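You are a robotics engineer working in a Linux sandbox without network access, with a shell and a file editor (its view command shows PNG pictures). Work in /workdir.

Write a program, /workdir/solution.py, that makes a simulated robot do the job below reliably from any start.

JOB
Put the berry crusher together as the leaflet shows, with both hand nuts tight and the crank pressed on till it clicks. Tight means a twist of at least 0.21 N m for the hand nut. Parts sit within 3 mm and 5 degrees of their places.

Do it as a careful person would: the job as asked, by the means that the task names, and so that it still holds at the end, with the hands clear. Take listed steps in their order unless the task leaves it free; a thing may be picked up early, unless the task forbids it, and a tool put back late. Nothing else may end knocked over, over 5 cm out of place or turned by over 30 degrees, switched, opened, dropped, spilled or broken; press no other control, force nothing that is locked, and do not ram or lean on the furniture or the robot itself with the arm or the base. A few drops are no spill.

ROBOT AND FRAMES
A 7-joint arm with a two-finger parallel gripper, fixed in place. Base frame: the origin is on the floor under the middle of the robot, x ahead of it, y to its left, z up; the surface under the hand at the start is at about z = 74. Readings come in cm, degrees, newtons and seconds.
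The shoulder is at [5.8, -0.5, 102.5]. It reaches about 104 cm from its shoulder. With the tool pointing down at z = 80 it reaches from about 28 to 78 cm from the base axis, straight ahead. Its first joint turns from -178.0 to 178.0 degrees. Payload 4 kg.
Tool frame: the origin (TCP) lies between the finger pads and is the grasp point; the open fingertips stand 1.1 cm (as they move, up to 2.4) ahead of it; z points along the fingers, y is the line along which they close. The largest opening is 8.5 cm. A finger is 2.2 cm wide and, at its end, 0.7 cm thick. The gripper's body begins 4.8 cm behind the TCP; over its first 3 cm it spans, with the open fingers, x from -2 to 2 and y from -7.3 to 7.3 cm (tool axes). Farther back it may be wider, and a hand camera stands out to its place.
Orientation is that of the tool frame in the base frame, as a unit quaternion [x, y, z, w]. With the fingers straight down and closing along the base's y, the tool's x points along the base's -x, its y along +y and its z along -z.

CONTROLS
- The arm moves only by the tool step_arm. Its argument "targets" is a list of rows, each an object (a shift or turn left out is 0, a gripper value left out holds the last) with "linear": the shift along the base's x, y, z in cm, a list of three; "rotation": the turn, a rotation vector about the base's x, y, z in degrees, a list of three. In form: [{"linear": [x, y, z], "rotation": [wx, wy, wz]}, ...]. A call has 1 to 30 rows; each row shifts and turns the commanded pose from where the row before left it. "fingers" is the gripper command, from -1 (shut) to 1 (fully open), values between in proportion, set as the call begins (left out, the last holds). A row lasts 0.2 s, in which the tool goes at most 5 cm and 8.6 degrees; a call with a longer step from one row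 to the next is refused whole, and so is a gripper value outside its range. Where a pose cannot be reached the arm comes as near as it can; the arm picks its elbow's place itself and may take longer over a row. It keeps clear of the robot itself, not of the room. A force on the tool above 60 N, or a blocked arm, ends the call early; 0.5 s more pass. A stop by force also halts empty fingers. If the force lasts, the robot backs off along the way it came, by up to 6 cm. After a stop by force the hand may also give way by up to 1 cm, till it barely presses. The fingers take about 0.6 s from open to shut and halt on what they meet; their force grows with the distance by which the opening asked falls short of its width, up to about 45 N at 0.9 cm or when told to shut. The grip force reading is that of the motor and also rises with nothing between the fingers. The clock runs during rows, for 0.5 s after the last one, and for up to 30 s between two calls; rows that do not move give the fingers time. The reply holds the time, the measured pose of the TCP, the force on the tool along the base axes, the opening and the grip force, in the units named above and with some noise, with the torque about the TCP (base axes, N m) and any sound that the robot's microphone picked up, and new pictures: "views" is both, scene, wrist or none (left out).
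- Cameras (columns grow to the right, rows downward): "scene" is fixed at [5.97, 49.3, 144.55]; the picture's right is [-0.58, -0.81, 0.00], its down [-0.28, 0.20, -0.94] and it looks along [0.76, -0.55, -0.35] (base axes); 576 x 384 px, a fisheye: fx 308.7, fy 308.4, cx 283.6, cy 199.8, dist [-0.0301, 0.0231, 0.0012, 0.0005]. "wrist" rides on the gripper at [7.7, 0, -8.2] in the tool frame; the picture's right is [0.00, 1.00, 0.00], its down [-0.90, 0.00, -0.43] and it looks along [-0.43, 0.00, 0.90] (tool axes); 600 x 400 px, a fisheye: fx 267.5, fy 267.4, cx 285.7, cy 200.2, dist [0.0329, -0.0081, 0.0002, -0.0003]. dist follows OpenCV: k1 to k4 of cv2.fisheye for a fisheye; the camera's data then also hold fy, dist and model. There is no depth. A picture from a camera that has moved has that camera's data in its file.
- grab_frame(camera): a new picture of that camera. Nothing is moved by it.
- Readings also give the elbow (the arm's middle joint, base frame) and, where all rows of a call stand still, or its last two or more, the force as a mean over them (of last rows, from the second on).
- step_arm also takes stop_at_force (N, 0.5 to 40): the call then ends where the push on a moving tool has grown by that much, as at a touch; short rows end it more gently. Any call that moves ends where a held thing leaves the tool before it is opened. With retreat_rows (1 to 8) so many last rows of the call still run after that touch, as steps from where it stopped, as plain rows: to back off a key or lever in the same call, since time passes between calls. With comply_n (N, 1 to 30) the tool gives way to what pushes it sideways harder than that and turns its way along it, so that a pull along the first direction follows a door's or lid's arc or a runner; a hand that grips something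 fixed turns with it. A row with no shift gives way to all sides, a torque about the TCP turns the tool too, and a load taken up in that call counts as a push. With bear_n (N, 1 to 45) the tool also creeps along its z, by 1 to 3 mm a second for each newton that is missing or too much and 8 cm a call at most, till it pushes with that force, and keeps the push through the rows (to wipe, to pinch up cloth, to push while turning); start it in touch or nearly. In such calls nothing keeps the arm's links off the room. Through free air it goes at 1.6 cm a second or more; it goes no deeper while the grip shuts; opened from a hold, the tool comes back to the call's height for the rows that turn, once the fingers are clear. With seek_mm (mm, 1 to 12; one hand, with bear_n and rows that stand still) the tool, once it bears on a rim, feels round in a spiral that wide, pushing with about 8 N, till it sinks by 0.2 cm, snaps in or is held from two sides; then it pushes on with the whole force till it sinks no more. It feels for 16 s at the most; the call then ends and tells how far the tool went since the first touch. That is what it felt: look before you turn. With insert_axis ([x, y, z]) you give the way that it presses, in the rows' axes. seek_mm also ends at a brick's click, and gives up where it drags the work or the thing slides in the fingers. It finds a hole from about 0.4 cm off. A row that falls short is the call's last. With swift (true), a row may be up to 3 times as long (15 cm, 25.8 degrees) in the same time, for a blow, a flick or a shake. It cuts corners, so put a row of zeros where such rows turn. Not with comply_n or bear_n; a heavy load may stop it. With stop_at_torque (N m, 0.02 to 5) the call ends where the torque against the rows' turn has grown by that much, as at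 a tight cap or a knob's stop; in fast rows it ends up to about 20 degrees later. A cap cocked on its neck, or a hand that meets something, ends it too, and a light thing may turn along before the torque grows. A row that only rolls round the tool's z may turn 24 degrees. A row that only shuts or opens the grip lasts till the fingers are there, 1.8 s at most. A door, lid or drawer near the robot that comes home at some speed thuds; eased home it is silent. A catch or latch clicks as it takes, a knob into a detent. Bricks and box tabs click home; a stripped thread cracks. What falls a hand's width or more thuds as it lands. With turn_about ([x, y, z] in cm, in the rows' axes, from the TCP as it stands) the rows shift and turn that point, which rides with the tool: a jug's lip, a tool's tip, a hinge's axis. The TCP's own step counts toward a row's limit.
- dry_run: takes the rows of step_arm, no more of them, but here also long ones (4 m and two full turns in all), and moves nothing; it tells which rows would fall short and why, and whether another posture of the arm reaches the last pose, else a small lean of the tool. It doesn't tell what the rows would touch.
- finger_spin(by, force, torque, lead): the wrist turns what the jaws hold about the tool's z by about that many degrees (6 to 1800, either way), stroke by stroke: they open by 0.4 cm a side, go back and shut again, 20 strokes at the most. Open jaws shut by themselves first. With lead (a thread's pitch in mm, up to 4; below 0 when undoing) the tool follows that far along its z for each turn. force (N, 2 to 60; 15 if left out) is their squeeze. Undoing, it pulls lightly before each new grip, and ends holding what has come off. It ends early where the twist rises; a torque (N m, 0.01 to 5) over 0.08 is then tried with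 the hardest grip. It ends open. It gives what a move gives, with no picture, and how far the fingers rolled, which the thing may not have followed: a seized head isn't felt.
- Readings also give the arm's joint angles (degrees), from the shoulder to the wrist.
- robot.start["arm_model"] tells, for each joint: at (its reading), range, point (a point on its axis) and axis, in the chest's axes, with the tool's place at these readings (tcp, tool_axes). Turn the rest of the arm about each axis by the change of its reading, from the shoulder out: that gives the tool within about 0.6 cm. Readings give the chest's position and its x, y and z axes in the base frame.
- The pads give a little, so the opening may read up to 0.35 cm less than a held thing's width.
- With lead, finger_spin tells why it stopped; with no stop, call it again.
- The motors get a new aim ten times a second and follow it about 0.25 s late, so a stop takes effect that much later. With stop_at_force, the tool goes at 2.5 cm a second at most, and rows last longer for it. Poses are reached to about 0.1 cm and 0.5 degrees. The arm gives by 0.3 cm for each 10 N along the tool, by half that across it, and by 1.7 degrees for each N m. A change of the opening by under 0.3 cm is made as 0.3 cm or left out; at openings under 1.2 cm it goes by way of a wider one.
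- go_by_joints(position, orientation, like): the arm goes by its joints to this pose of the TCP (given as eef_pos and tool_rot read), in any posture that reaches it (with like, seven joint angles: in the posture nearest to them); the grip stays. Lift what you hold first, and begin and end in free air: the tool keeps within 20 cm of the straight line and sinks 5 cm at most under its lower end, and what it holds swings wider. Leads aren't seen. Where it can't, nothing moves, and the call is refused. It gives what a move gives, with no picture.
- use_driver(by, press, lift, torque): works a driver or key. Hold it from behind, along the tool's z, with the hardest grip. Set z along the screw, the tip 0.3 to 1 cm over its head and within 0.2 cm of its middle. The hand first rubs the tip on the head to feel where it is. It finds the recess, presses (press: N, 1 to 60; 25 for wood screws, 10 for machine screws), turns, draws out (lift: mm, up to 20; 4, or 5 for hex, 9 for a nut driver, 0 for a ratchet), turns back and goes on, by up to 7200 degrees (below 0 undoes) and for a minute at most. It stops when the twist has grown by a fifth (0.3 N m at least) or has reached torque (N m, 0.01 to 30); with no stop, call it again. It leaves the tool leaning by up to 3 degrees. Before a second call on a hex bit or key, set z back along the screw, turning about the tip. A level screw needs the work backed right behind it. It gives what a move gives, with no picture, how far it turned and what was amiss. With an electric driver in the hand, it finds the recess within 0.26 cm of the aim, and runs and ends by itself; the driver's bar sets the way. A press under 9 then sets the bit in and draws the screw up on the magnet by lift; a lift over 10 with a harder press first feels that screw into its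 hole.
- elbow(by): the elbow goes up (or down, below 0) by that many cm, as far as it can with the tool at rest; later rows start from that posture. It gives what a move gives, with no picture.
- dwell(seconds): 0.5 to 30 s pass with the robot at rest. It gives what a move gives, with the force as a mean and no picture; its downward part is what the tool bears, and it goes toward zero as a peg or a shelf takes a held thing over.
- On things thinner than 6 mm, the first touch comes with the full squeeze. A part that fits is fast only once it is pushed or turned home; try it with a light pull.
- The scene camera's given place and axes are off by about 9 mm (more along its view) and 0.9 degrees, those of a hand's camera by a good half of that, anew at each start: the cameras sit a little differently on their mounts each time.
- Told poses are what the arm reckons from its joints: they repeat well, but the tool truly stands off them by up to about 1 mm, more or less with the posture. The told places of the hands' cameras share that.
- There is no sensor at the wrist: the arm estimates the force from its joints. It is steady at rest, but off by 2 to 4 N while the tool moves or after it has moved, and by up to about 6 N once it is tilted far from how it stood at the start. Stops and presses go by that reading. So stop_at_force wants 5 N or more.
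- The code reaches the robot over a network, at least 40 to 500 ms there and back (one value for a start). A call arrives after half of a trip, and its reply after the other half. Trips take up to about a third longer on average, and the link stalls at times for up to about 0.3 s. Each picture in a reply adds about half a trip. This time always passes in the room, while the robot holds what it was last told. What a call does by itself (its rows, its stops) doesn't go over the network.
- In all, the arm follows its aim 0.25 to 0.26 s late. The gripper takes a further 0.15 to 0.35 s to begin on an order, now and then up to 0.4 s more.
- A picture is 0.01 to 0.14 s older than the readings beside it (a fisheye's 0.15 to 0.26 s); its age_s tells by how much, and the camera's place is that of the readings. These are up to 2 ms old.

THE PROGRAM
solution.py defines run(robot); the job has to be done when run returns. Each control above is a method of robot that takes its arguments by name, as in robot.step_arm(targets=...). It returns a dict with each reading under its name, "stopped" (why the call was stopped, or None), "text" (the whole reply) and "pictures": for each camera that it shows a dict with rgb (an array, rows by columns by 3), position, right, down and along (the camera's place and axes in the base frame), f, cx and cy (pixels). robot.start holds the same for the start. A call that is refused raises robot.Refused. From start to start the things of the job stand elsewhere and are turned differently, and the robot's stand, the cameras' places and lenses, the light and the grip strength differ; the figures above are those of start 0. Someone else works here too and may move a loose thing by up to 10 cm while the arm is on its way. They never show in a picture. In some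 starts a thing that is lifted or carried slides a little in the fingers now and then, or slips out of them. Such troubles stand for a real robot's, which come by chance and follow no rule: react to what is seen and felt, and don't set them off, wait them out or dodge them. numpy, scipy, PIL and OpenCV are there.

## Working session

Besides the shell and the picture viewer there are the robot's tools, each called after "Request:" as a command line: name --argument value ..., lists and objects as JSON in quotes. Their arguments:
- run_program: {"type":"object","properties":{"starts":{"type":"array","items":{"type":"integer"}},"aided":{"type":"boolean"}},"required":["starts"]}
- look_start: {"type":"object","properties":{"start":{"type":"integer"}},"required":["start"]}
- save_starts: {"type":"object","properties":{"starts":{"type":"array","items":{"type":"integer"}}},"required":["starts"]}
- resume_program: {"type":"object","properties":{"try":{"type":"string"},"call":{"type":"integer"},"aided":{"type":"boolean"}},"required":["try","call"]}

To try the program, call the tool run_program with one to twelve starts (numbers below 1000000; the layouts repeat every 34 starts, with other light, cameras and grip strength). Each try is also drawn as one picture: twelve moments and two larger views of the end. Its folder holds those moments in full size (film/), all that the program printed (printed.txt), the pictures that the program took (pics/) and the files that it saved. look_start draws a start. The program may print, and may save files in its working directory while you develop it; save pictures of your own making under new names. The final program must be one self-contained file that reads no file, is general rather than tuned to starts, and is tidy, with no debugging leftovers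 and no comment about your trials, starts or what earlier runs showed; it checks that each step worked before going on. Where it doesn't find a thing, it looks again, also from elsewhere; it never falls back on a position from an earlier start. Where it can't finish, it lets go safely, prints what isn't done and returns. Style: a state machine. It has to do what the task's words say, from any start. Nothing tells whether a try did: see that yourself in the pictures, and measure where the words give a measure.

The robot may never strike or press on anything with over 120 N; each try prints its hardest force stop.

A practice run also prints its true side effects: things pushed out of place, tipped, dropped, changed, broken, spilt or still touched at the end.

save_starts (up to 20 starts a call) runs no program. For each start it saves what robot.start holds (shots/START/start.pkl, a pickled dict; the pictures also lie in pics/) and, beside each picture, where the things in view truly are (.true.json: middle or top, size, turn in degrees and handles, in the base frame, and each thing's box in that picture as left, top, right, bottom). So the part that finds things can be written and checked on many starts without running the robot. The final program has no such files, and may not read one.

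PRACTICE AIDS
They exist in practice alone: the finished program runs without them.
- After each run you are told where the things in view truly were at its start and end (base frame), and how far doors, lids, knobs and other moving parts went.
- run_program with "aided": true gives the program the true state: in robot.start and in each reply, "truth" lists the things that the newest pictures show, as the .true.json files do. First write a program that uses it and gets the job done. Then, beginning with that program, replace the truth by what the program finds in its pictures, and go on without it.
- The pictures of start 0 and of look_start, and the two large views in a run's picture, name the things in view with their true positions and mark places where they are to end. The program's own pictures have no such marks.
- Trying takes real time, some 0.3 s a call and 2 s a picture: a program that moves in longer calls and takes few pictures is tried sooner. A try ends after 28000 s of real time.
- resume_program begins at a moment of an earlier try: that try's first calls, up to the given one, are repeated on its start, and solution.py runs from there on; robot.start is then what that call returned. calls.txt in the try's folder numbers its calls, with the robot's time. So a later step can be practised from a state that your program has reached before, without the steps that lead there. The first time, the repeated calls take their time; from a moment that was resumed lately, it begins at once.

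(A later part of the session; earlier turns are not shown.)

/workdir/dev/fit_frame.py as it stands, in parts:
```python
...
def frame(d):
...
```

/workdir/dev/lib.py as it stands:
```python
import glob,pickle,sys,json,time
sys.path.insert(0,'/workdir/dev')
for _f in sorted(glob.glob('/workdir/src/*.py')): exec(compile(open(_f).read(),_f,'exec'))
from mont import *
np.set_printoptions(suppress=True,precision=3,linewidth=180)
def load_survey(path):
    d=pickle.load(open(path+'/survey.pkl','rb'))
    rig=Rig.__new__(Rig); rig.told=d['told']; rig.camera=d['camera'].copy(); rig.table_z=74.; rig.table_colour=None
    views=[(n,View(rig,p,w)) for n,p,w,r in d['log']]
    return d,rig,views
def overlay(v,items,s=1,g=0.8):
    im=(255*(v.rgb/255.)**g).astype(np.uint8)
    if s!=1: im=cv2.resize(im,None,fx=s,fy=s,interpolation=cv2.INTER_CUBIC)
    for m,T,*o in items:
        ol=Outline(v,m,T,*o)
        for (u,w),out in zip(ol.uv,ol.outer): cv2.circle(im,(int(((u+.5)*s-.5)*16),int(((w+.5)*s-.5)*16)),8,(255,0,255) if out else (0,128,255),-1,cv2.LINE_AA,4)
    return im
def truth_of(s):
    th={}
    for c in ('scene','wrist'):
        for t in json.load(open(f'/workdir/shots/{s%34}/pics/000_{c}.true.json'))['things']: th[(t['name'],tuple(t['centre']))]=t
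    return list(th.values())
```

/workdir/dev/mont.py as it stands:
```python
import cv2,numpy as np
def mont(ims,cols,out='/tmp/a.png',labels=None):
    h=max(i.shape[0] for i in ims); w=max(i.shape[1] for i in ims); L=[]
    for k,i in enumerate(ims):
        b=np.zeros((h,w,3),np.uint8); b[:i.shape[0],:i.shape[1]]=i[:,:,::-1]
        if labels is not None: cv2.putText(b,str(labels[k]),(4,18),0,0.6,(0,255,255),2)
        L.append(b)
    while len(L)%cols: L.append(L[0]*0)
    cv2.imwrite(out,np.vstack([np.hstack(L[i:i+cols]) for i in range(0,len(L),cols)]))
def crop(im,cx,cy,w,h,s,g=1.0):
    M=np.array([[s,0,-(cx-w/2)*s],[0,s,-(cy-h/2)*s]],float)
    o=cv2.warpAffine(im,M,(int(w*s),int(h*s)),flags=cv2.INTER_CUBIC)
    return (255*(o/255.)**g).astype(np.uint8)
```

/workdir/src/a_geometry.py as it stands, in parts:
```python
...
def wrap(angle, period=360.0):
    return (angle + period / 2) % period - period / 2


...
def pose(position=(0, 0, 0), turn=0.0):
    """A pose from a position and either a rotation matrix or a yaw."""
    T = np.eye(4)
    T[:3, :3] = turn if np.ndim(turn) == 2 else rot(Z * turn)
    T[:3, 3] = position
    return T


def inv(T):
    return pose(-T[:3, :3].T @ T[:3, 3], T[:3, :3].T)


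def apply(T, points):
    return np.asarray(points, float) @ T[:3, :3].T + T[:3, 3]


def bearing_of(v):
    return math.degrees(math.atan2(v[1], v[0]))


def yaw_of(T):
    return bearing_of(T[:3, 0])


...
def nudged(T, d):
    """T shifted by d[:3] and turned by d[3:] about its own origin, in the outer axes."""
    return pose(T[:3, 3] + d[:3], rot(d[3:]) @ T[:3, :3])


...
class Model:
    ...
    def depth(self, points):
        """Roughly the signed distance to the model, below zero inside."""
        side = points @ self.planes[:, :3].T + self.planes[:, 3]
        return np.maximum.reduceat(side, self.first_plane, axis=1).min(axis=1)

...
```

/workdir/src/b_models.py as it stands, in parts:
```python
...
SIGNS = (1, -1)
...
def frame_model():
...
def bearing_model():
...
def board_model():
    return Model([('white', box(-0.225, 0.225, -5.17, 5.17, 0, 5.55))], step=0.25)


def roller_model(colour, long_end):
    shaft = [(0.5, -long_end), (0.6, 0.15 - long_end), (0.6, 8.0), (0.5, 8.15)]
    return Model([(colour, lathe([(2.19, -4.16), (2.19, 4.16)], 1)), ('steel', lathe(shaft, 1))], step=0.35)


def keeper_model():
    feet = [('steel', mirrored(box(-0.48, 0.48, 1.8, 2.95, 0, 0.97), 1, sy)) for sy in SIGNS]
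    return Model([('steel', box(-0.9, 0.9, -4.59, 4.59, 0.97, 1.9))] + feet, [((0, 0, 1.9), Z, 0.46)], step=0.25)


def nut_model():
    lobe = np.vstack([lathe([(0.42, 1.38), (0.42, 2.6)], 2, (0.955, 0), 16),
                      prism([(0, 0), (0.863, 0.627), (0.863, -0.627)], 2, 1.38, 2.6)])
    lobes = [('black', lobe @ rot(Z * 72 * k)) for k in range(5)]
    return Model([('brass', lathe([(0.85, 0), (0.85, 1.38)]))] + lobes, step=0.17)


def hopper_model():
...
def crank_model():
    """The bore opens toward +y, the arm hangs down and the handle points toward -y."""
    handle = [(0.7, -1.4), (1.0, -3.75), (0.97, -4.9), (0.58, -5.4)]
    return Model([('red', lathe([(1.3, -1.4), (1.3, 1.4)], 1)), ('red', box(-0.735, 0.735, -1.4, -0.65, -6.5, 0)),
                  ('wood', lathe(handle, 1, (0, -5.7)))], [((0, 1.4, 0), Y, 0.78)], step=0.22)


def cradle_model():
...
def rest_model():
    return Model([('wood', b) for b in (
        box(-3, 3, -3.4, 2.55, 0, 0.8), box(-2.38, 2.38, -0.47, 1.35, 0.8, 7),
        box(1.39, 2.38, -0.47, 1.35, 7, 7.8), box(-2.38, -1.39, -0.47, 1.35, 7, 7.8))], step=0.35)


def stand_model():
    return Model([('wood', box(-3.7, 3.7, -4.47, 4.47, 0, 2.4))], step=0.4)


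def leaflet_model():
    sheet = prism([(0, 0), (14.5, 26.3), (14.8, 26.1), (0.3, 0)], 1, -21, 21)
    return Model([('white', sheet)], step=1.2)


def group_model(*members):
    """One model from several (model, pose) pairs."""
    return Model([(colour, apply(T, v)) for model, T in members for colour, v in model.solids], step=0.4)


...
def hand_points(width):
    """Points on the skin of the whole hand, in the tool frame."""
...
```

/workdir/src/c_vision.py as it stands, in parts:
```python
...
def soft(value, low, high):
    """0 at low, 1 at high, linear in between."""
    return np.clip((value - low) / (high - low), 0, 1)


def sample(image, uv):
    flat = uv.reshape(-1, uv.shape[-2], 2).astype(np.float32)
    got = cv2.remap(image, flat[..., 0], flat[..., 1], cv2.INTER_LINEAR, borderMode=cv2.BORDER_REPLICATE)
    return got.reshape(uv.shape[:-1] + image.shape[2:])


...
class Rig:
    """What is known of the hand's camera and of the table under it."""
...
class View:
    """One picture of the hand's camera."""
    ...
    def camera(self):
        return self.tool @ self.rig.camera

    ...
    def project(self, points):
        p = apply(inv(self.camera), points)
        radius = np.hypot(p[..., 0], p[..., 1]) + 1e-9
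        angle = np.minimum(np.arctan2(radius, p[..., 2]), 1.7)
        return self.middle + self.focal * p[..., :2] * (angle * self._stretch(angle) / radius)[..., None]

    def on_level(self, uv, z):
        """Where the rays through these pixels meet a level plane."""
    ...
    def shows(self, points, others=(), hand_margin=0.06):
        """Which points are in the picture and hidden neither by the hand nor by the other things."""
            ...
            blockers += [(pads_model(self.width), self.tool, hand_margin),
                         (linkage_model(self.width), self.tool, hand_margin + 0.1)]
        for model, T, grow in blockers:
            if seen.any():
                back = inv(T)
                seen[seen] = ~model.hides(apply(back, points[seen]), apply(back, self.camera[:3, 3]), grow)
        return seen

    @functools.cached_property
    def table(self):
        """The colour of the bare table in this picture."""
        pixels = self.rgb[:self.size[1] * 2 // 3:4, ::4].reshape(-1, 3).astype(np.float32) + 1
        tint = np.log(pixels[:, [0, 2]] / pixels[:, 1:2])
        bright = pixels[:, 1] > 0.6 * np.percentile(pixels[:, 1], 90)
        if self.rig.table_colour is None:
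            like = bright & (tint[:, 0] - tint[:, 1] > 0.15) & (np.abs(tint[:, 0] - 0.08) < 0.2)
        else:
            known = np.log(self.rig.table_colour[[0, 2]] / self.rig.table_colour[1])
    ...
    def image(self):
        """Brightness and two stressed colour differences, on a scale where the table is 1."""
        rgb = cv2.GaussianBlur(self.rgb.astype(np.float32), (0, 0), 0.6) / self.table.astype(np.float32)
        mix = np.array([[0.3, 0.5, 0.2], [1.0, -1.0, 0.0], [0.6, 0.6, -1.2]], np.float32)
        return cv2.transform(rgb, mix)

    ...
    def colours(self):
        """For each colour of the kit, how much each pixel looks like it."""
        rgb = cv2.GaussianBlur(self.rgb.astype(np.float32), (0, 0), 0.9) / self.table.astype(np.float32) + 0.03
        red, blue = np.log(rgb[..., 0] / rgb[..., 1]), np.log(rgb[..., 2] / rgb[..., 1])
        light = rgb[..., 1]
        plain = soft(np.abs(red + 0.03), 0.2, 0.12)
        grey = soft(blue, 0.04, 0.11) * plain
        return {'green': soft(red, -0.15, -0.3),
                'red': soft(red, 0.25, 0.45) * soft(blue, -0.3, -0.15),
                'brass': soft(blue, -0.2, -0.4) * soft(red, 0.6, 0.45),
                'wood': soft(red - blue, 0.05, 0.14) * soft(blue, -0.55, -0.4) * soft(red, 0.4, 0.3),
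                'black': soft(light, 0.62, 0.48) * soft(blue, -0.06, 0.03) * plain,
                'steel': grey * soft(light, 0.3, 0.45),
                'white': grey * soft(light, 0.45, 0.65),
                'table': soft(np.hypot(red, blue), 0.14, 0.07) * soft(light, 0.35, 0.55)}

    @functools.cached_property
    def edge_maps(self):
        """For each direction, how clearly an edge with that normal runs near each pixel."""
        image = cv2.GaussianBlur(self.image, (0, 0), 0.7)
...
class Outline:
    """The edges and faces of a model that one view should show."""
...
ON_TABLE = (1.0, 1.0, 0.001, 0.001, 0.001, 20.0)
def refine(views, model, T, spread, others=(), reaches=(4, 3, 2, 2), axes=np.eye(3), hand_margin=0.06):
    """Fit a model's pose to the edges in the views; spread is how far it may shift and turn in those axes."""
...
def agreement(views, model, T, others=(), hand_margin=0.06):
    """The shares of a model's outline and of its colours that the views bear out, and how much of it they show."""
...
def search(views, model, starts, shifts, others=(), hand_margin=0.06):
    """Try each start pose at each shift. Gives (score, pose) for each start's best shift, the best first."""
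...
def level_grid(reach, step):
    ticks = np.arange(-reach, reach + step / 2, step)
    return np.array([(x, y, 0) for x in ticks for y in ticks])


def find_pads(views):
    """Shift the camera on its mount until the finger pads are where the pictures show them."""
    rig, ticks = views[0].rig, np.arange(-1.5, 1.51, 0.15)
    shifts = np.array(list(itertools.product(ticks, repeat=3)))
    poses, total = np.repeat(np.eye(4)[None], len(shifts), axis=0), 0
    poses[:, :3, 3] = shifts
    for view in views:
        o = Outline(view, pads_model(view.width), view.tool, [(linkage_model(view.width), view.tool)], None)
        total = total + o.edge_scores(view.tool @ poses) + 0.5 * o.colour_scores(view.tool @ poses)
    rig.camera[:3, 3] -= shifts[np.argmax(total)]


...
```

View /tmp/a.png

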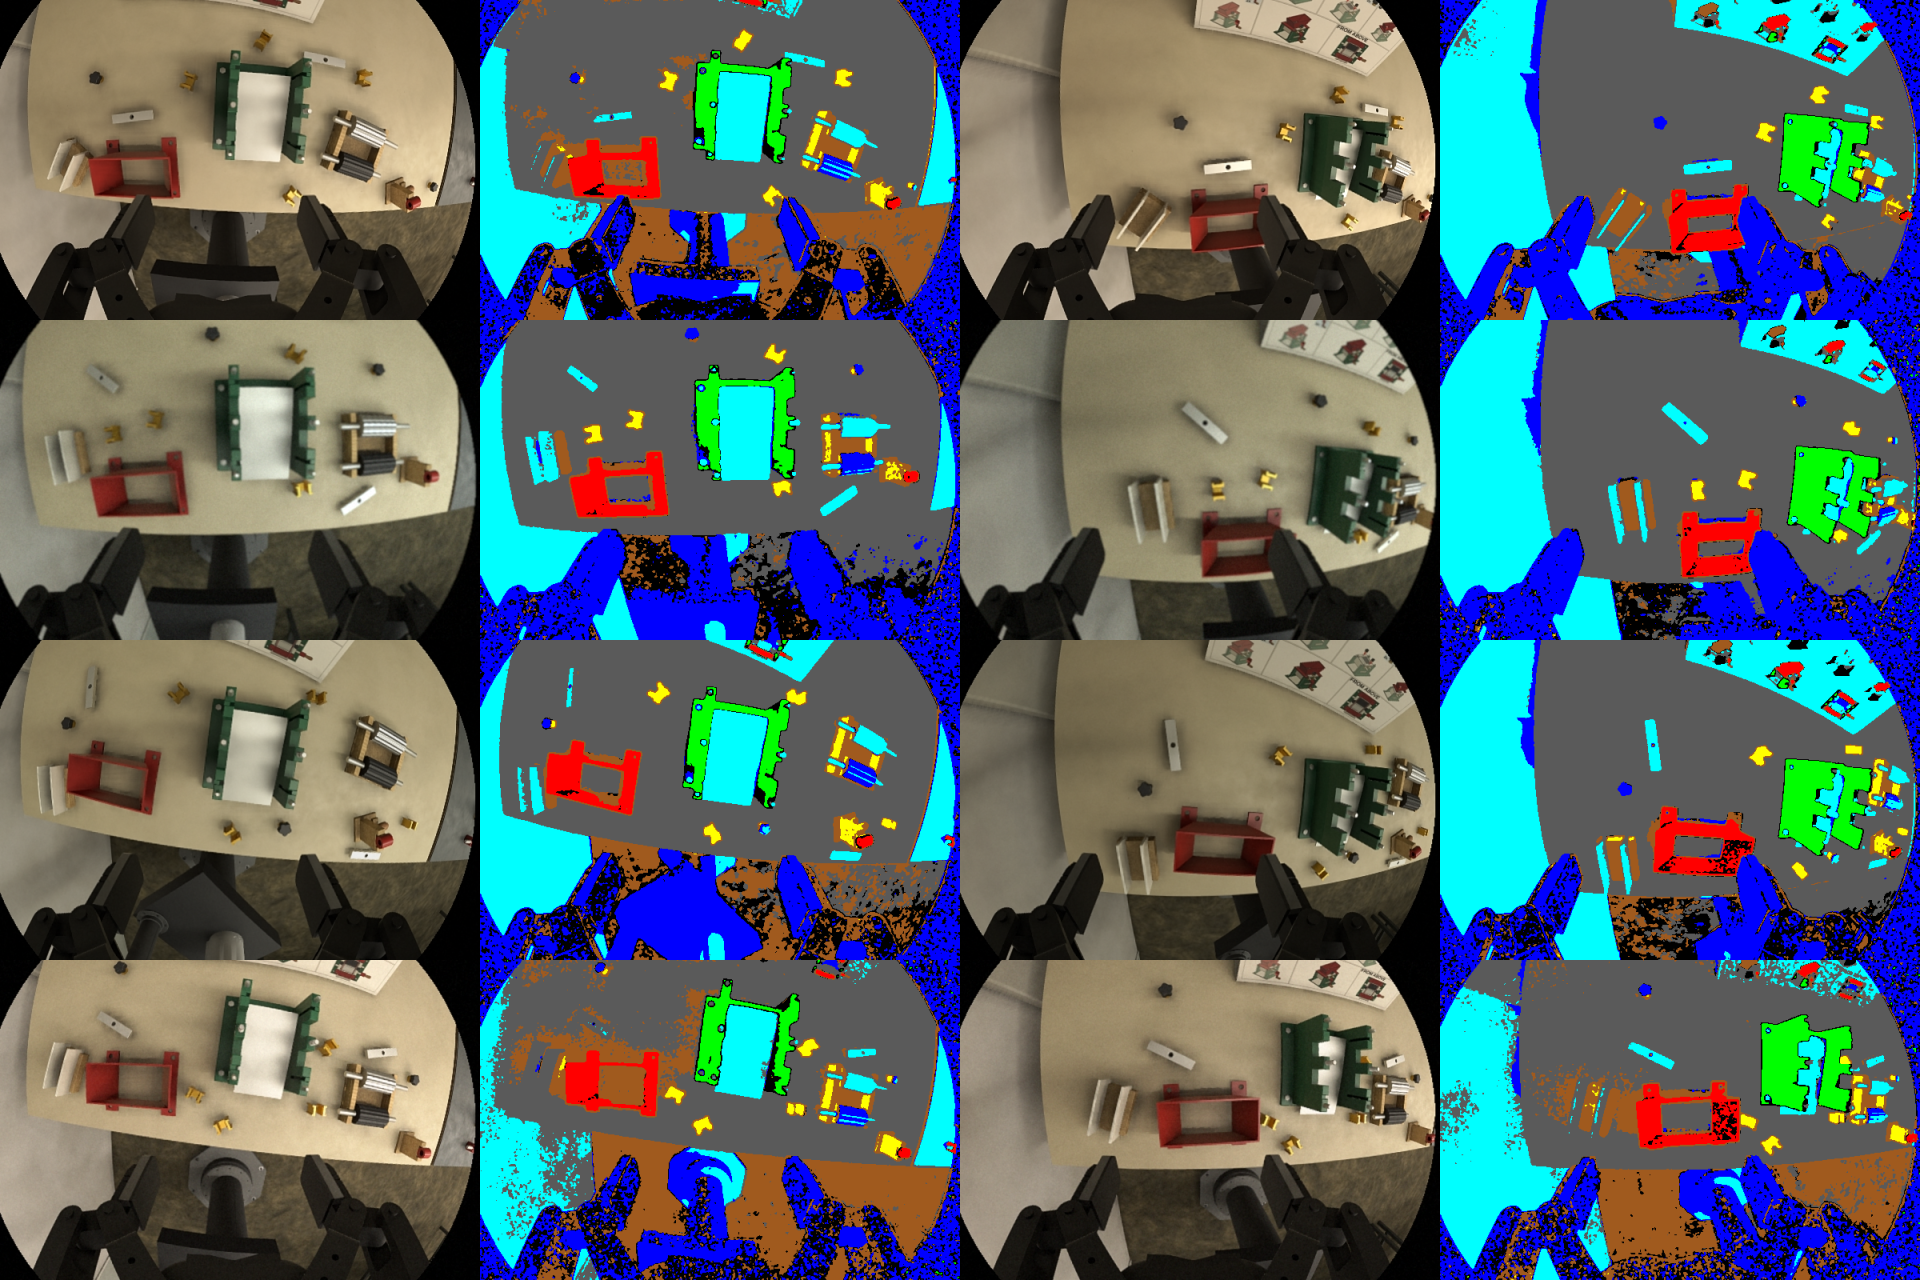

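```bash
cd /workdir/dev; cat >> lib.py <<'E'
def true_items(s):
    """(name, model, pose) from saved truth"""
    global _M
    if '_M' not in globals(): _M=dict(b=bearing_model(),k=keeper_model(),n=nut_model(),h=hopper_model(),c=cradle_model(),r=rest_model(),s=stand_model(),bo=board_model(),cr=crank_model(),d=roller_model('steel',10.15),i=roller_model('black',8.15))
    out=[]
    for t in truth_of(s):
        c=np.array(t['centre']); y=t['yaw']; n=t['name']; f=np.r_[c[:2],74]
        if n=='brass bearing': out.append(('bearing',_M['b'],pose(f,y)))
        if n=='keeper bar': out.append(('keeper',_M['k'],pose(f,y)))
        if n=='hand nut': out.append(('nut',_M['n'],pose(f,y)))
        if n=='red hopper': out.append(('hopper',_M['h'],pose(f,y+90)))
        if n=='splash board': out.append(('board',_M['bo'],pose(f+[0,0,.8],y+90)))
        if n=='black idle roller': out.append(('idle',_M['i'],pose(c,y)))
        if n=='long drive roller': out.append(('drive',_M['d'],pose(c,y)@pose([0,1,0])))
        if n=='roller cradle': out.append(('cradle',_M['c'],pose(f,y+90)))
        if n=='board stand': out.append(('stand',_M['s'],pose(f,y)))
        if n=='crank rest': out.append(('rest',_M['r'],pose(f,y+90)@pose([0,0.42,0])))
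    return out
E
cat > /tmp/t1.py <<'E'
exec(open('/workdir/dev/lib.py').read())
FR=frame_model()
for s in (0,2,6,11):
    d,rig,views=load_survey(f'/workdir/runs/009_start{s}')
    rig.table_colour=views[1][1].table
    print(s,rig.table_colour)
    items=true_items(s)+[('frame',FR,d['F'])]
    st={}
    for n,v in views[1:]:
        rgb=cv2.GaussianBlur(v.rgb.astype(np.float32),(0,0),.9)/v.table+.03
        f=np.dstack([np.log(rgb[...,0]/rgb[...,1]),np.log(rgb[...,2]/rgb[...,1]),rgb[...,1]]).astype(np.float32)
        for name,m,T in items:
            o=Outline(v,m,T,[(mm,TT) for nn,mm,TT in items if TT is not T])
            if o.share<.5: continue
            p,c=o.faces
            if len(p)==0: continue
            uv=v.project(apply(T,p)); far=np.linalg.norm(uv[:,None]-o.uv[o.outer][None],axis=2).min(1)>2.5
            if far.sum()==0: continue
            val=sample(f,uv[far])
            for cc in set(c[far]): st.setdefault((name,cc),[]).append(val[c[far]==cc])
        g=apply(d['F'],np.array([(x,y,0) for x in range(-14,18,2) for y in range(-45,45,2)],float))
        g=g[np.min([m.depth(apply(inv(T),g+[0,0,1])) for n_,m,T in items],axis=0)>1.5]
        g=g[v.shows(g,[(m,T) for n_,m,T in items])]
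        st.setdefault(('table',''),[]).append(sample(f,v.project(g)))
    for k in sorted(st):
        a=np.vstack(st[k]); q=np.percentile(a,[10,50,90],axis=0)
        if k[0] in('drive','frame','idle') and k[1]=='steel': continue
        print('  %-8s %-6s'%k,' | '.join(' '.join('%5.2f'%x for x in q[:,j]) for j in range(3)))
E
python3 /tmp/t1.py
```

```text
0 [168. 150. 118.]
  bearing  brass   0.14  0.24  0.33 | -1.34 -0.98 -0.60 |  0.38  0.54  0.88
  board    white  -0.03 -0.01  0.06 | -0.03  0.07  0.11 |  0.62  0.99  1.24
  cradle   wood    0.08  0.11  0.17 | -0.39 -0.17 -0.09 |  0.27  0.49  1.02
  frame    green  -0.56 -0.42 -0.21 | -0.27 -0.16 -0.03 |  0.26  0.43  0.65
  hopper   red     0.40  0.79  1.23 | -0.20 -0.11  0.02 |  0.13  0.23  0.38
  idle     black  -0.06 -0.04  0.06 | -0.09  0.13  0.17 |  0.19  0.37  0.61
  keeper   steel  -0.07 -0.04 -0.03 |  0.08  0.12  0.16 |  0.84  1.01  1.57
  nut      black  -0.05 -0.03  0.03 | -0.03  0.12  0.15 |  0.26  0.30  0.60
  rest     wood    0.12  0.18  0.37 | -0.39 -0.29 -0.15 |  0.41  0.59  0.71
  table           -0.01  0.00  0.02 | -0.04 -0.01  0.04 |  0.82  1.02  1.28
2 [162. 155. 122.]
  bearing  brass   0.16  0.23  0.32 | -1.27 -0.88 -0.58 |  0.42  0.53  0.74
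  board    white  -0.04 -0.03  0.01 |  0.04  0.09  0.11 |  0.71  0.98  1.25
  cradle   wood    0.04  0.10  0.15 | -0.34 -0.15 -0.03 |  0.30  0.51  0.95
  frame    green  -0.60 -0.44 -0.20 | -0.25 -0.13  0.02 |  0.27  0.41  0.63
  hopper   red     0.41  0.81  1.22 | -0.19 -0.09  0.07 |  0.13  0.23  0.37
  idle     black  -0.08 -0.05  0.03 | -0.06  0.16  0.19 |  0.18  0.34  0.54
  keeper   steel  -0.07 -0.05 -0.03 |  0.09  0.14  0.21 |  0.78  1.16  1.68
  nut      black  -0.07 -0.04  0.00 | -0.01  0.13  0.17 |  0.25  0.30  0.44
  rest     wood    0.12  0.17  0.31 | -0.33 -0.28 -0.13 |  0.42  0.57  0.68
  table           -0.02  0.00  0.02 | -0.02  0.00  0.04 |  0.81  1.03  1.25
6 [158. 146. 112.]
  bearing  brass   0.19  0.25  0.37 | -1.69 -1.03 -0.68 |  0.37  0.49  0.70
  board    white  -0.03 -0.02  0.02 |  0.06  0.08  0.10 |  0.68  0.98  1.18
  frame    green  -0.59 -0.43 -0.21 | -0.31 -0.16 -0.01 |  0.24  0.40  0.61
  hopper   red     0.43  0.84  1.29 | -0.22 -0.10  0.03 |  0.12  0.23  0.37
  idle     black  -0.06 -0.05  0.07 | -0.14  0.15  0.18 |  0.18  0.39  0.57
  keeper   steel  -0.07 -0.05 -0.01 |  0.04  0.13  0.21 |  0.77  1.03  1.74
  nut      black  -0.06 -0.05 -0.01 |  0.04  0.14  0.17 |  0.27  0.35  0.56
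  stand    wood    0.07  0.11  0.15 | -0.24 -0.19 -0.10 |  0.43  0.59  0.78
  table           -0.01  0.00  0.03 | -0.04 -0.00  0.04 |  0.74  1.01  1.25
11 [184. 166. 136.]
  bearing  brass   0.15  0.24  0.36 | -1.48 -0.92 -0.61 |  0.43  0.55  0.79
  board    white  -0.03 -0.01  0.04 | -0.02  0.06  0.08 |  0.63  0.96  1.18
  frame    green  -0.56 -0.40 -0.18 | -0.29 -0.17 -0.04 |  0.25  0.39  0.60
  hopper   red     0.42  0.87  1.27 | -0.22 -0.12  0.02 |  0.12  0.22  0.36
  idle     black  -0.06 -0.03  0.09 | -0.13  0.11  0.14 |  0.17  0.33  0.53
  keeper   steel  -0.07 -0.05 -0.02 |  0.06  0.10  0.15 |  0.84  1.02  1.40
  nut      black  -0.05 -0.03  0.03 | -0.06  0.08  0.14 |  0.23  0.30  0.52
  nut      brass   0.19  0.19  0.19 | -0.71 -0.71 -0.71 |  0.41  0.41  0.41
  table           -0.01  0.01  0.03 | -0.07 -0.03  0.00 |  0.71  0.96  1.15
```

```bash
cd /workdir && python3 - <<'E'
s=open('src/c_vision.py').read()
a=s.index("        light = rgb[..., 1]\n"); b=s.index("    @functools.cached_property\n    def edge_maps")
s=s[:a]+'''        light = rgb[..., 1]
        bare = ((np.abs(red) < 0.06) & (np.abs(blue + 0.03) < 0.07) & (light > 0.5)).astype(np.float32)
        red, blue = (tint - smeared(tint * bare, 61) / (smeared(bare, 61) + 0.05) for tint in (red, blue))
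        plain = soft(np.abs(red + 0.02), 0.2, 0.12)
        grey = soft(blue, 0.025, 0.075) * plain
        return {'green': soft(red, -0.13, -0.28),
                'red': soft(red, 0.25, 0.45) * soft(blue, -0.4, -0.25),
                'brass': soft(blue, -0.35, -0.6) * soft(red, 0.6, 0.45),
                'wood': soft(red - blue, 0.08, 0.2) * soft(blue, -0.6, -0.42) * soft(red, 0.4, 0.3),
                'black': soft(light, 0.66, 0.48) * soft(blue, -0.08, 0.02) * plain,
                'steel': grey * soft(light, 0.3, 0.5),
                'white': grey * soft(light, 0.45, 0.65),
                'table': soft(np.hypot(red, blue), 0.075, 0.035) * soft(light, 0.4, 0.55)}

'''+s[b:]
s=s.replace('''def sample(image, uv):''','''def smeared(image, size):
    return cv2.blur(cv2.blur(image, (size, size)), (size, size))


def sample(image, uv):''')
s=s.replace("ticks = views[0].rig, np.arange(-1.5, 1.51, 0.15)","ticks = views[0].rig, np.arange(-2.1, 2.11, 0.15)")
open('src/c_vision.py','w').write(s)
E
cat > src/e_scene.py <<'E'
# ------------------------------------------------------- things on the table

class Thing:
    """A part or holder: its model, the colour and height that give it away, and its pose once found."""

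    def __init__(self, name, model, colour, height, period=360):
        self.name, self.model, self.colour, self.height, self.period = name, model, colour, height, period
        self.pose, self.holder, self.in_holder, self.fitted = None, None, None, False

    def held_by(self, holder, T):
        self.holder, self.in_holder = holder, T
        return self

    @property
    def middle(self):
        return apply(self.pose, self.model.centre)


class Scene:
    """Everything that stands on the table, and the search for it in the pictures."""
    CELL = 0.5

    def __init__(self):
        self.frame = Thing('frame', frame_model(), 'green', 6)
        self.leaflet = Thing('leaflet', leaflet_model(), 'white', 0)
        cradle = Thing('cradle', cradle_model(), 'wood', 1.5)
        rest = Thing('crank rest', rest_model(), 'red', 8.8)
        stand = Thing('board stand', stand_model(), 'wood', 2.4, 180)
        bearing, board, keeper, nut = bearing_model(), board_model(), keeper_model(), nut_model()
        self.things = [
            self.frame, self.leaflet, Thing('hopper', hopper_model(), 'red', 3.6, 180), cradle, rest, stand,
            Thing('idle roller', roller_model('black', 8.15), 'black', 3, 180).held_by(cradle, pose((-3.8, 0, 3.2))),
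            Thing('drive roller', roller_model('steel', 10.15), 'steel', 3).held_by(cradle, pose((3.8, 0, 3.2))),
            Thing('crank', crank_model(), 'red', 1.3).held_by(rest, pose((0, 0, 8.3))),
            *(Thing('board', board, 'white', 0.4, 180).held_by(stand, pose((s * 2.21, 0, 0.8))) for s in SIGNS),
            *(Thing('bearing', bearing, 'brass', 1.8, 180) for _ in range(4)),
            *(Thing('nut', nut, 'black', 2.4, 72) for _ in range(2)),
            *(Thing('keeper', keeper, 'steel', 1.6, 180) for _ in range(2))]
        self.cells = self.bare = None

    def named(self, name):
        return [t for t in self.things if t.name == name]

    def members(self, holder):
        return [t for t in self.things if t.holder is holder]

    def missing(self):
        return [t for t in self.things if t.pose is None and t.holder is None]

    def others(self, *but, near=None, within=30.0):
        """(model, pose) of all that is found, but for the things named."""
        return [(t.model, t.pose) for t in self.things if t.pose is not None and t not in but
                and (near is None or np.linalg.norm(t.middle - near) < within + t.model.radius)]

    def put(self, thing, T):
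        thing.pose = T
        for member in self.members(thing):
            member.pose = None if T is None else T @ member.in_holder

    def whole_model(self, thing):
        """The thing with all that it holds."""
        members = [(m.model, m.in_holder) for m in self.members(thing)]
        return group_model((thing.model, np.eye(4)), *members) if members else thing.model

    def heat(self, views, colour, height, others):
        """A map of the table: how much each spot, at that height, shows the colour in all views of it."""
        points = (self.cells + height * Z).reshape(-1, 3)
        total, weight = np.zeros(len(points)), np.full(len(points), 0.05)
        for view in views:
            nearness = (30 / np.linalg.norm(points - view.camera[:3, 3], axis=1)) ** 3
            index = np.flatnonzero(nearness > 0.12)
            index = index[view.shows(points[index], others)]
            if len(index):
                total[index] += nearness[index] * sample(view.colours[colour], view.project(points[index]))
                weight[index] += nearness[index]
        return (total / weight).reshape(self.cells.shape[:2]).astype(np.float32)

    def map_table(self, views):
        """Lay a grid round the frame, and mark where it shows bare table."""
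        ticks = [np.arange(-half, half, self.CELL) for half in (45, 70)]
        local = np.stack([*np.meshgrid(*ticks, indexing='ij'), np.zeros((len(ticks[0]), len(ticks[1])))], axis=-1)
        self.cells = apply(self.frame.pose, local)
        self.bare = self.heat(views, 'table', 0, [(self.frame.model, self.frame.pose)])
        clear = cv2.morphologyEx((self.bare > 0.6).astype(np.uint8), cv2.MORPH_OPEN, np.ones((5, 5)))
        _, labels, stats, _ = cv2.connectedComponentsWithStats(clear)
        rows, columns = np.nonzero(labels == 1 + stats[1:, cv2.CC_STAT_AREA].argmax())
        self.top = np.zeros(self.bare.shape, bool)
        self.top[rows.min():rows.max() + 1, columns.min():columns.max() + 1] = True

    def on_map(self, image, points):
        local = apply(inv(self.frame.pose), points)[..., :2] - apply(inv(self.frame.pose), self.cells[0, 0])[:2]
        cell = np.clip(np.rint(local / self.CELL).astype(int), 0, np.array(image.shape) - 1)
        return image[cell[..., 0], cell[..., 1]]

    def find_leaflet(self, views):
        """Its foot is the one long straight edge with bare table in front and at both ends."""
        along = np.linspace(-19.5, 19.5, 27)
        front = [(x, y, 0) for x in (-0.5, -2) for y in along]
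        ends = [(x, s * y, 0) for x in (0.5, 1.5) for y in (22, 23.5) for s in SIGNS]
        sheet = [(x, y, 0) for x in (0.5, 2) for y in along]
        shifts = (level_grid(16, 0.5) + 22 * X) @ self.frame.pose[:3, :3].T
        best = (-np.inf, None)
        for yaw in range(-40, 41, 2):
            T = self.frame.pose @ pose(turn=yaw)
            score = sum(w * self.on_map(self.bare, apply(T, p) + shifts[:, None]).mean(axis=1)
                        for w, p in ((1, front), (0.5, ends), (-1.5, sheet)))
            best = max(best, (score.max(), nudged(T, np.r_[shifts[score.argmax()], 0, 0, 0])), key=lambda b: b[0])
        if best[0] > 0.5:
            self.leaflet.pose = refine(views, self.leaflet.model, best[1], ON_TABLE, self.others(self.leaflet))

    def spots(self, views, thing, model, others, near=None):
        """The likeliest places of a thing, going by its colour."""
        size = max(3, round(0.9 * min(np.ptp(model.vertices[:, :2], axis=0)) / self.CELL) | 1)
        heat = self.heat(views, thing.colour, thing.height, others) * self.top
        for other, T in others:
            close = np.linalg.norm(self.cells - apply(T, other.centre), axis=2) < other.radius + 2
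            heat[close] *= other.depth(apply(inv(T), self.cells[close] + 0.5 * Z)) > 0.5
        if near is not None:
            heat *= np.linalg.norm((self.cells - near)[..., :2], axis=2) < 15
        heat, found = smeared(heat, size), []
        while len(found) < 8 and heat.max() > max(0.04, 0.2 * found[0][1] if found else 0):
            found.append((self.cells[np.unravel_index(heat.argmax(), heat.shape)], heat.max()))
            heat[np.linalg.norm(self.cells - found[-1][0], axis=2) < max(2.5, 0.8 * model.radius)] = 0
        return [spot for spot, _ in found]

    def match(self, views, model, period, spot, others, stances=(np.eye(4),)):
        """The best fit of a model standing near a spot: (quality from 0 to 1, pose)."""
        probe = spot + (model.face_points[::len(model.face_points) // 30 + 1] - model.centre * [1, 1, 0])
        merit = [v.shows(probe, others).mean() ** 2 / np.linalg.norm(v.camera[:3, 3] - spot) for v in views]
        views = [views[k] for k in np.argsort(merit)[::-1][:3]]
        span = np.linalg.norm(np.ptp(model.vertices[:, :2], axis=0)) / 2
        yaws = np.arange(0, period, min(15, math.degrees(0.7 / span)))
        starts = [pose(spot, yaw) @ stance for stance in stances for yaw in yaws]
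        best = (0.0, None)
        for _, T in search(views, model, starts, level_grid(0.8 + 0.3 * span, 0.25 + 0.02 * span), others)[:3]:
            T = refine(views, model, T, ON_TABLE, others)
            edges, colour, share = agreement(views, model, T, others)
            best = max(best, ((0.65 * edges + 0.35 * colour) * min(1.0, share / 0.6), T), key=lambda b: b[0])
        return best

    def find(self, views, thing, near=None):
        """Search the views for one thing that isn't found yet."""
        model = self.whole_model(thing)
        others = self.others(thing, *self.members(thing))
        best = (FAIR_FIT, None)
        for spot in self.spots(views, thing, model, others, near):
            close = self.others(thing, *self.members(thing), near=spot, within=15)
            best = max(best, self.match(views, model, thing.period, spot, close), key=lambda b: b[0])
            if best[0] > GOOD_FIT:
                break
        self.put(thing, best[1])
        thing.quality = best[0]
        return best[1] is not None


FAIR_FIT, GOOD_FIT = 0.5, 0.72


E
cd dev; cat > detect.py <<'E'
exec(open('/workdir/dev/lib.py').read())
import re
maps=[]
for path in sys.argv[1:]:
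    s=int(re.search(r'start(\d+)',path).group(1))
    d,rig,views=load_survey(path); rig.table_colour=views[1][1].table; views=[v for n,v in views[1:]]
    sc=Scene(); sc.frame.pose=d['F']; t0=time.time(); sc.map_table(views); sc.find_leaflet(views)
    print(s,'leaflet',None if sc.leaflet.pose is None else (apply(sc.leaflet.pose,[7.4,0,13.2]).round(1),round(yaw_of(sc.leaflet.pose)-90)),round(time.time()-t0,1))
    tr=true_items(s)
    for t in sc.missing():
        if t is sc.leaflet: continue
        t0=time.time(); ok=sc.find(views,t); msg=''
        for m in [t]+sc.members(t):
            if not ok: break
            c=[T for n,_,T in tr if n==m.name.replace('crank rest','rest').replace('board stand','stand').replace(' roller','')]
            if c:
                T=min(c,key=lambda T:np.linalg.norm(T[:3,3]-m.pose[:3,3])); msg+=' err %s %.1f'%((m.pose-T)[:2,3].round(2),wrap(yaw_of(m.pose)-yaw_of(T),m.period))
        print('  %-12s %s q %.2f t %.1f'%(t.name,ok,t.quality,time.time()-t0),msg)
    maps.append(np.dstack([sc.bare*255,sc.bare*255,sc.top*128.]).astype(np.uint8)[::-1,::-1]); maps.append(overlay(views[0],[(t.model,t.pose) for t in sc.things if t.pose is not None]))
mont([cv2.resize(m,(600,400)) for m in maps],4)
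E
python3 detect.py ../runs/009_start{0,2,6,11}
```

```text
0 leaflet (array([88.5,  6.5, 87.2]), -98) 1.7
  hopper       True q 0.91 t 2.9  err [ 0.01 -0.05] 0.0
  cradle       True q 0.78 t 7.0  err [-0.05 -0.01] 0.4 err [ 0.05 -0.02] 0.4 err [ 0.1  -0.08] 0.4
  crank rest   True q 0.92 t 5.5  err [ 0.11 -0.  ] -1.0
  board stand  True q 0.88 t 1.6  err [-0.04 -0.06] 0.2 err [-0.03 -0.05] 0.2
  bearing      True q 0.84 t 1.1  err [ 0.07 -0.07] -0.1
  bearing      True q 0.83 t 1.1  err [-0.01 -0.01] 0.2
  bearing      True q 0.81 t 1.2  err [ 0.05 -0.02] 0.2
  bearing      True q 0.76 t 1.2  err [  8.73 -13.32] -11.8
  nut          True q 0.91 t 1.0  err [-0.1   0.04] -0.2
  nut          False q 0.50 t 1.8 
  keeper       True q 0.78 t 1.5  err [ 0.09 -0.07] 0.0
  keeper       True q 0.82 t 1.5  err [-0.01  0.01] 0.4
2 leaflet (array([92.4, -9.4, 87.2]), -94) 1.7
  hopper       True q 0.86 t 2.9  err [-0.05 -0.03] 0.1
  cradle       True q 0.75 t 7.1  err [-0.11 -0.03] -0.1 err [-0.11 -0.09] -0.1 err [-0.05 -0.07] -0.1
  crank rest   True q 0.88 t 5.6  err [-0.14 -0.1 ] 0.5
  board stand  True q 0.90 t 1.6  err [-0.07  0.02] -0.5 err [-0.07 -0.07] -0.5
  bearing      True q 0.77 t 1.0  err [-0.05 -0.07] 0.1
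  bearing      True q 0.73 t 1.2  err [-0.14 -0.05] -0.5
  bearing      True q 0.76 t 1.4  err [-0.07 -0.07] -0.5
  bearing      True q 0.79 t 2.7  err [-0.04 -0.05] 0.9
  nut          True q 0.87 t 1.1  err [ 0.   -0.11] 1.4
  nut          True q 0.86 t 1.1  err [-0.05 -0.17] 0.7
  keeper       True q 0.74 t 1.6  err [-0.06 -0.02] 0.3
  keeper       True q 0.76 t 1.5  err [-0.05 -0.12] 0.0
6 leaflet (array([55.7, 61.2, 87.2]), -61) 1.8
  hopper       True q 0.89 t 3.0  err [0.07 0.12] -0.4
  cradle       True q 0.77 t 6.8  err [0.11 0.11] 0.3 err [0.13 0.1 ] 0.3
  crank rest   True q 0.83 t 6.0 
  board stand  True q 0.88 t 2.0  err [0.05 0.14] 0.4 err [0.02 0.13] 0.4 err [0.08 0.14] 0.4
  bearing      True q 0.79 t 1.2  err [0.03 0.09] -0.8
  bearing      True q 0.79 t 1.2  err [-0.06  0.06] 0.2
  bearing      True q 0.83 t 1.2  err [-0.02  0.1 ] -0.2
  bearing      True q 0.75 t 1.1  err [-0.03  0.09] -0.1
  nut          True q 0.87 t 1.1  err [0.2  0.05] 0.7
  nut          True q 0.80 t 1.9  err [-0.03  0.2 ] 0.9
  keeper       True q 0.83 t 2.7  err [ 0.02 -0.14] -0.8
  keeper       True q 0.88 t 2.4  err [0.11 0.11] -0.5
11 leaflet (array([93.7, -2. , 87.2]), -89) 1.6
  hopper       True q 0.92 t 2.9  err [ 0.06 -0.15] 0.1
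  cradle       True q 0.76 t 7.2  err [-0.03 -0.1 ] 0.3 err [-0.02 -0.12] 0.3
  crank rest   True q 0.92 t 5.7 
  board stand  True q 0.93 t 10.0  err [ 0.07 -0.18] -0.4 err [ 0.07 -0.17] -0.4
  bearing      True q 0.84 t 1.8  err [-0.01 -0.04] -0.6
  bearing      True q 0.82 t 1.8  err [-0.02 -0.09] -0.9
  bearing      True q 0.77 t 2.3  err [-0.15 -0.17] -0.9
  bearing      True q 0.74 t 1.8  err [-0.06 -0.08] -0.2
  nut          True q 0.90 t 1.5  err [-0.03 -0.21] -0.2
  nut          True q 0.85 t 1.7  err [-0.16 -0.21] -0.6
  keeper       True q 0.80 t 3.2  err [ 0.03 -0.2 ] -0.5
  keeper       True q 0.70 t 8.1  err [-0.16 -0.23] -0.9
```

```bash
cd /workdir/dev
cat > /tmp/t1.py <<'E'
exec(open('/workdir/dev/lib.py').read())
for s in range(34):
    far=[(t['name'].split()[-1],round(float(np.hypot(t['centre'][0]-5.8,t['centre'][1]))),int(wrap(t['yaw']-bearing_of(np.array(t['centre'])-[5.8,0,0]),180))) for t in truth_of(s) if t['name']!='leaflet' and np.hypot(t['centre'][0]-5.8,t['centre'][1])>69]
    if far: print(s,far)
# wall
for s,fl,te in ((1,(386,60),(452,150)),(2,(462,50),(572,140)),(4,(458,60),(558,148)),(9,(417,60),(497,155))):
    st=pickle.load(open(f'/workdir/shots/{s}/start.pkl','rb')); tool=pose(st['eef_pos'],Rotation.from_quat(st['tool_rot']).as_matrix())
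    rig=Rig(st['pictures']['wrist'],tool); v=View(rig,st['pictures']['wrist'],8.5)
    print(s,v.on_level(fl,0),v.on_level(te,74))
print(len(hand_points(3.0)))
E
python3 /tmp/t1.py
```

```text
1 [('bearing', 72, 58), ('bar', 78, 22), ('bar', 75, -36), ('nut', 79, -68)]
2 [('nut', 74, -40), ('nut', 70, -72)]
3 [('bearing', 72, 31), ('nut', 71, 29), ('crank', 71, -16)]
4 [('bearing', 71, 84), ('board', 69, -47), ('roller', 74, 10), ('bar', 70, 3), ('crank', 72, -84)]
5 [('bearing', 80, -54), ('roller', 75, 37), ('nut', 70, -13), ('crank', 70, -41)]
6 [('bar', 70, 66)]
7 [('nut', 73, -45), ('crank', 70, -43), ('rest', 69, -44)]
8 [('bearing', 71, -28), ('nut', 78, -87)]
9 [('nut', 76, 37)]
10 [('nut', 80, 41)]
11 [('board', 72, -57), ('bar', 72, 39), ('bar', 72, -53), ('nut', 74, 79), ('nut', 84, -9)]
12 [('roller', 78, 53), ('roller', 73, 57), ('crank', 74, -31)]
13 [('bearing', 70, -26), ('bearing', 80, -36), ('bearing', 71, -61), ('bearing', 69, 26), ('board', 77, -55), ('board', 74, -53), ('nut', 75, -20)]
14 [('bearing', 74, -24), ('bearing', 70, -55), ('bar', 70, 39), ('crank', 70, -3)]
16 [('bearing', 81, -25), ('roller', 71, 31), ('nut', 83, -41)]
17 [('nut', 77, -52), ('crank', 73, -58), ('rest', 72, -59)]
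19 [('board', 73, -54), ('board', 69, -52), ('roller', 73, -2), ('nut', 72, -55), ('nut', 72, -53)]
20 [('board', 71, -23), ('board', 70, -19), ('bar', 72, -86)]
21 [('nut', 74, 41)]
22 [('bar', 73, 19)]
23 [('bearing', 81, 75), ('board', 72, -32), ('board', 70, -29), ('roller', 78, 35), ('roller', 71, 38), ('nut', 72, -14)]
25 [('bearing', 74, -47), ('bearing', 74, 79), ('bearing', 76, -77), ('nut', 70, 77)]
26 [('bearing', 73, 23), ('roller', 76, 7), ('nut', 75, -30), ('crank', 70, -70)]
27 [('bearing', 73, -76), ('bearing', 78, 8), ('crank', 72, -8)]
28 [('bar', 73, 71)]
29 [('roller', 71, 38), ('bar', 71, 9), ('crank', 77, -56)]
30 [('nut', 75, 14)]
31 [('bearing', 69, -57), ('nut', 75, -70)]
32 [('crank', 70, -66), ('rest', 70, -67)]
33 [('bearing', 78, 0), ('bearing', 69, -14)]
1 [28.624 69.248  0.   ] [49.17 55.9  74.  ]
2 [14.034 67.446  0.   ] [39.858 53.836 74.   ]
4 [19.296 64.446  0.   ] [43.548 50.681 74.   ]
9 [13.384 73.933  0.   ] [38.668 60.63  74.   ]
1381
```

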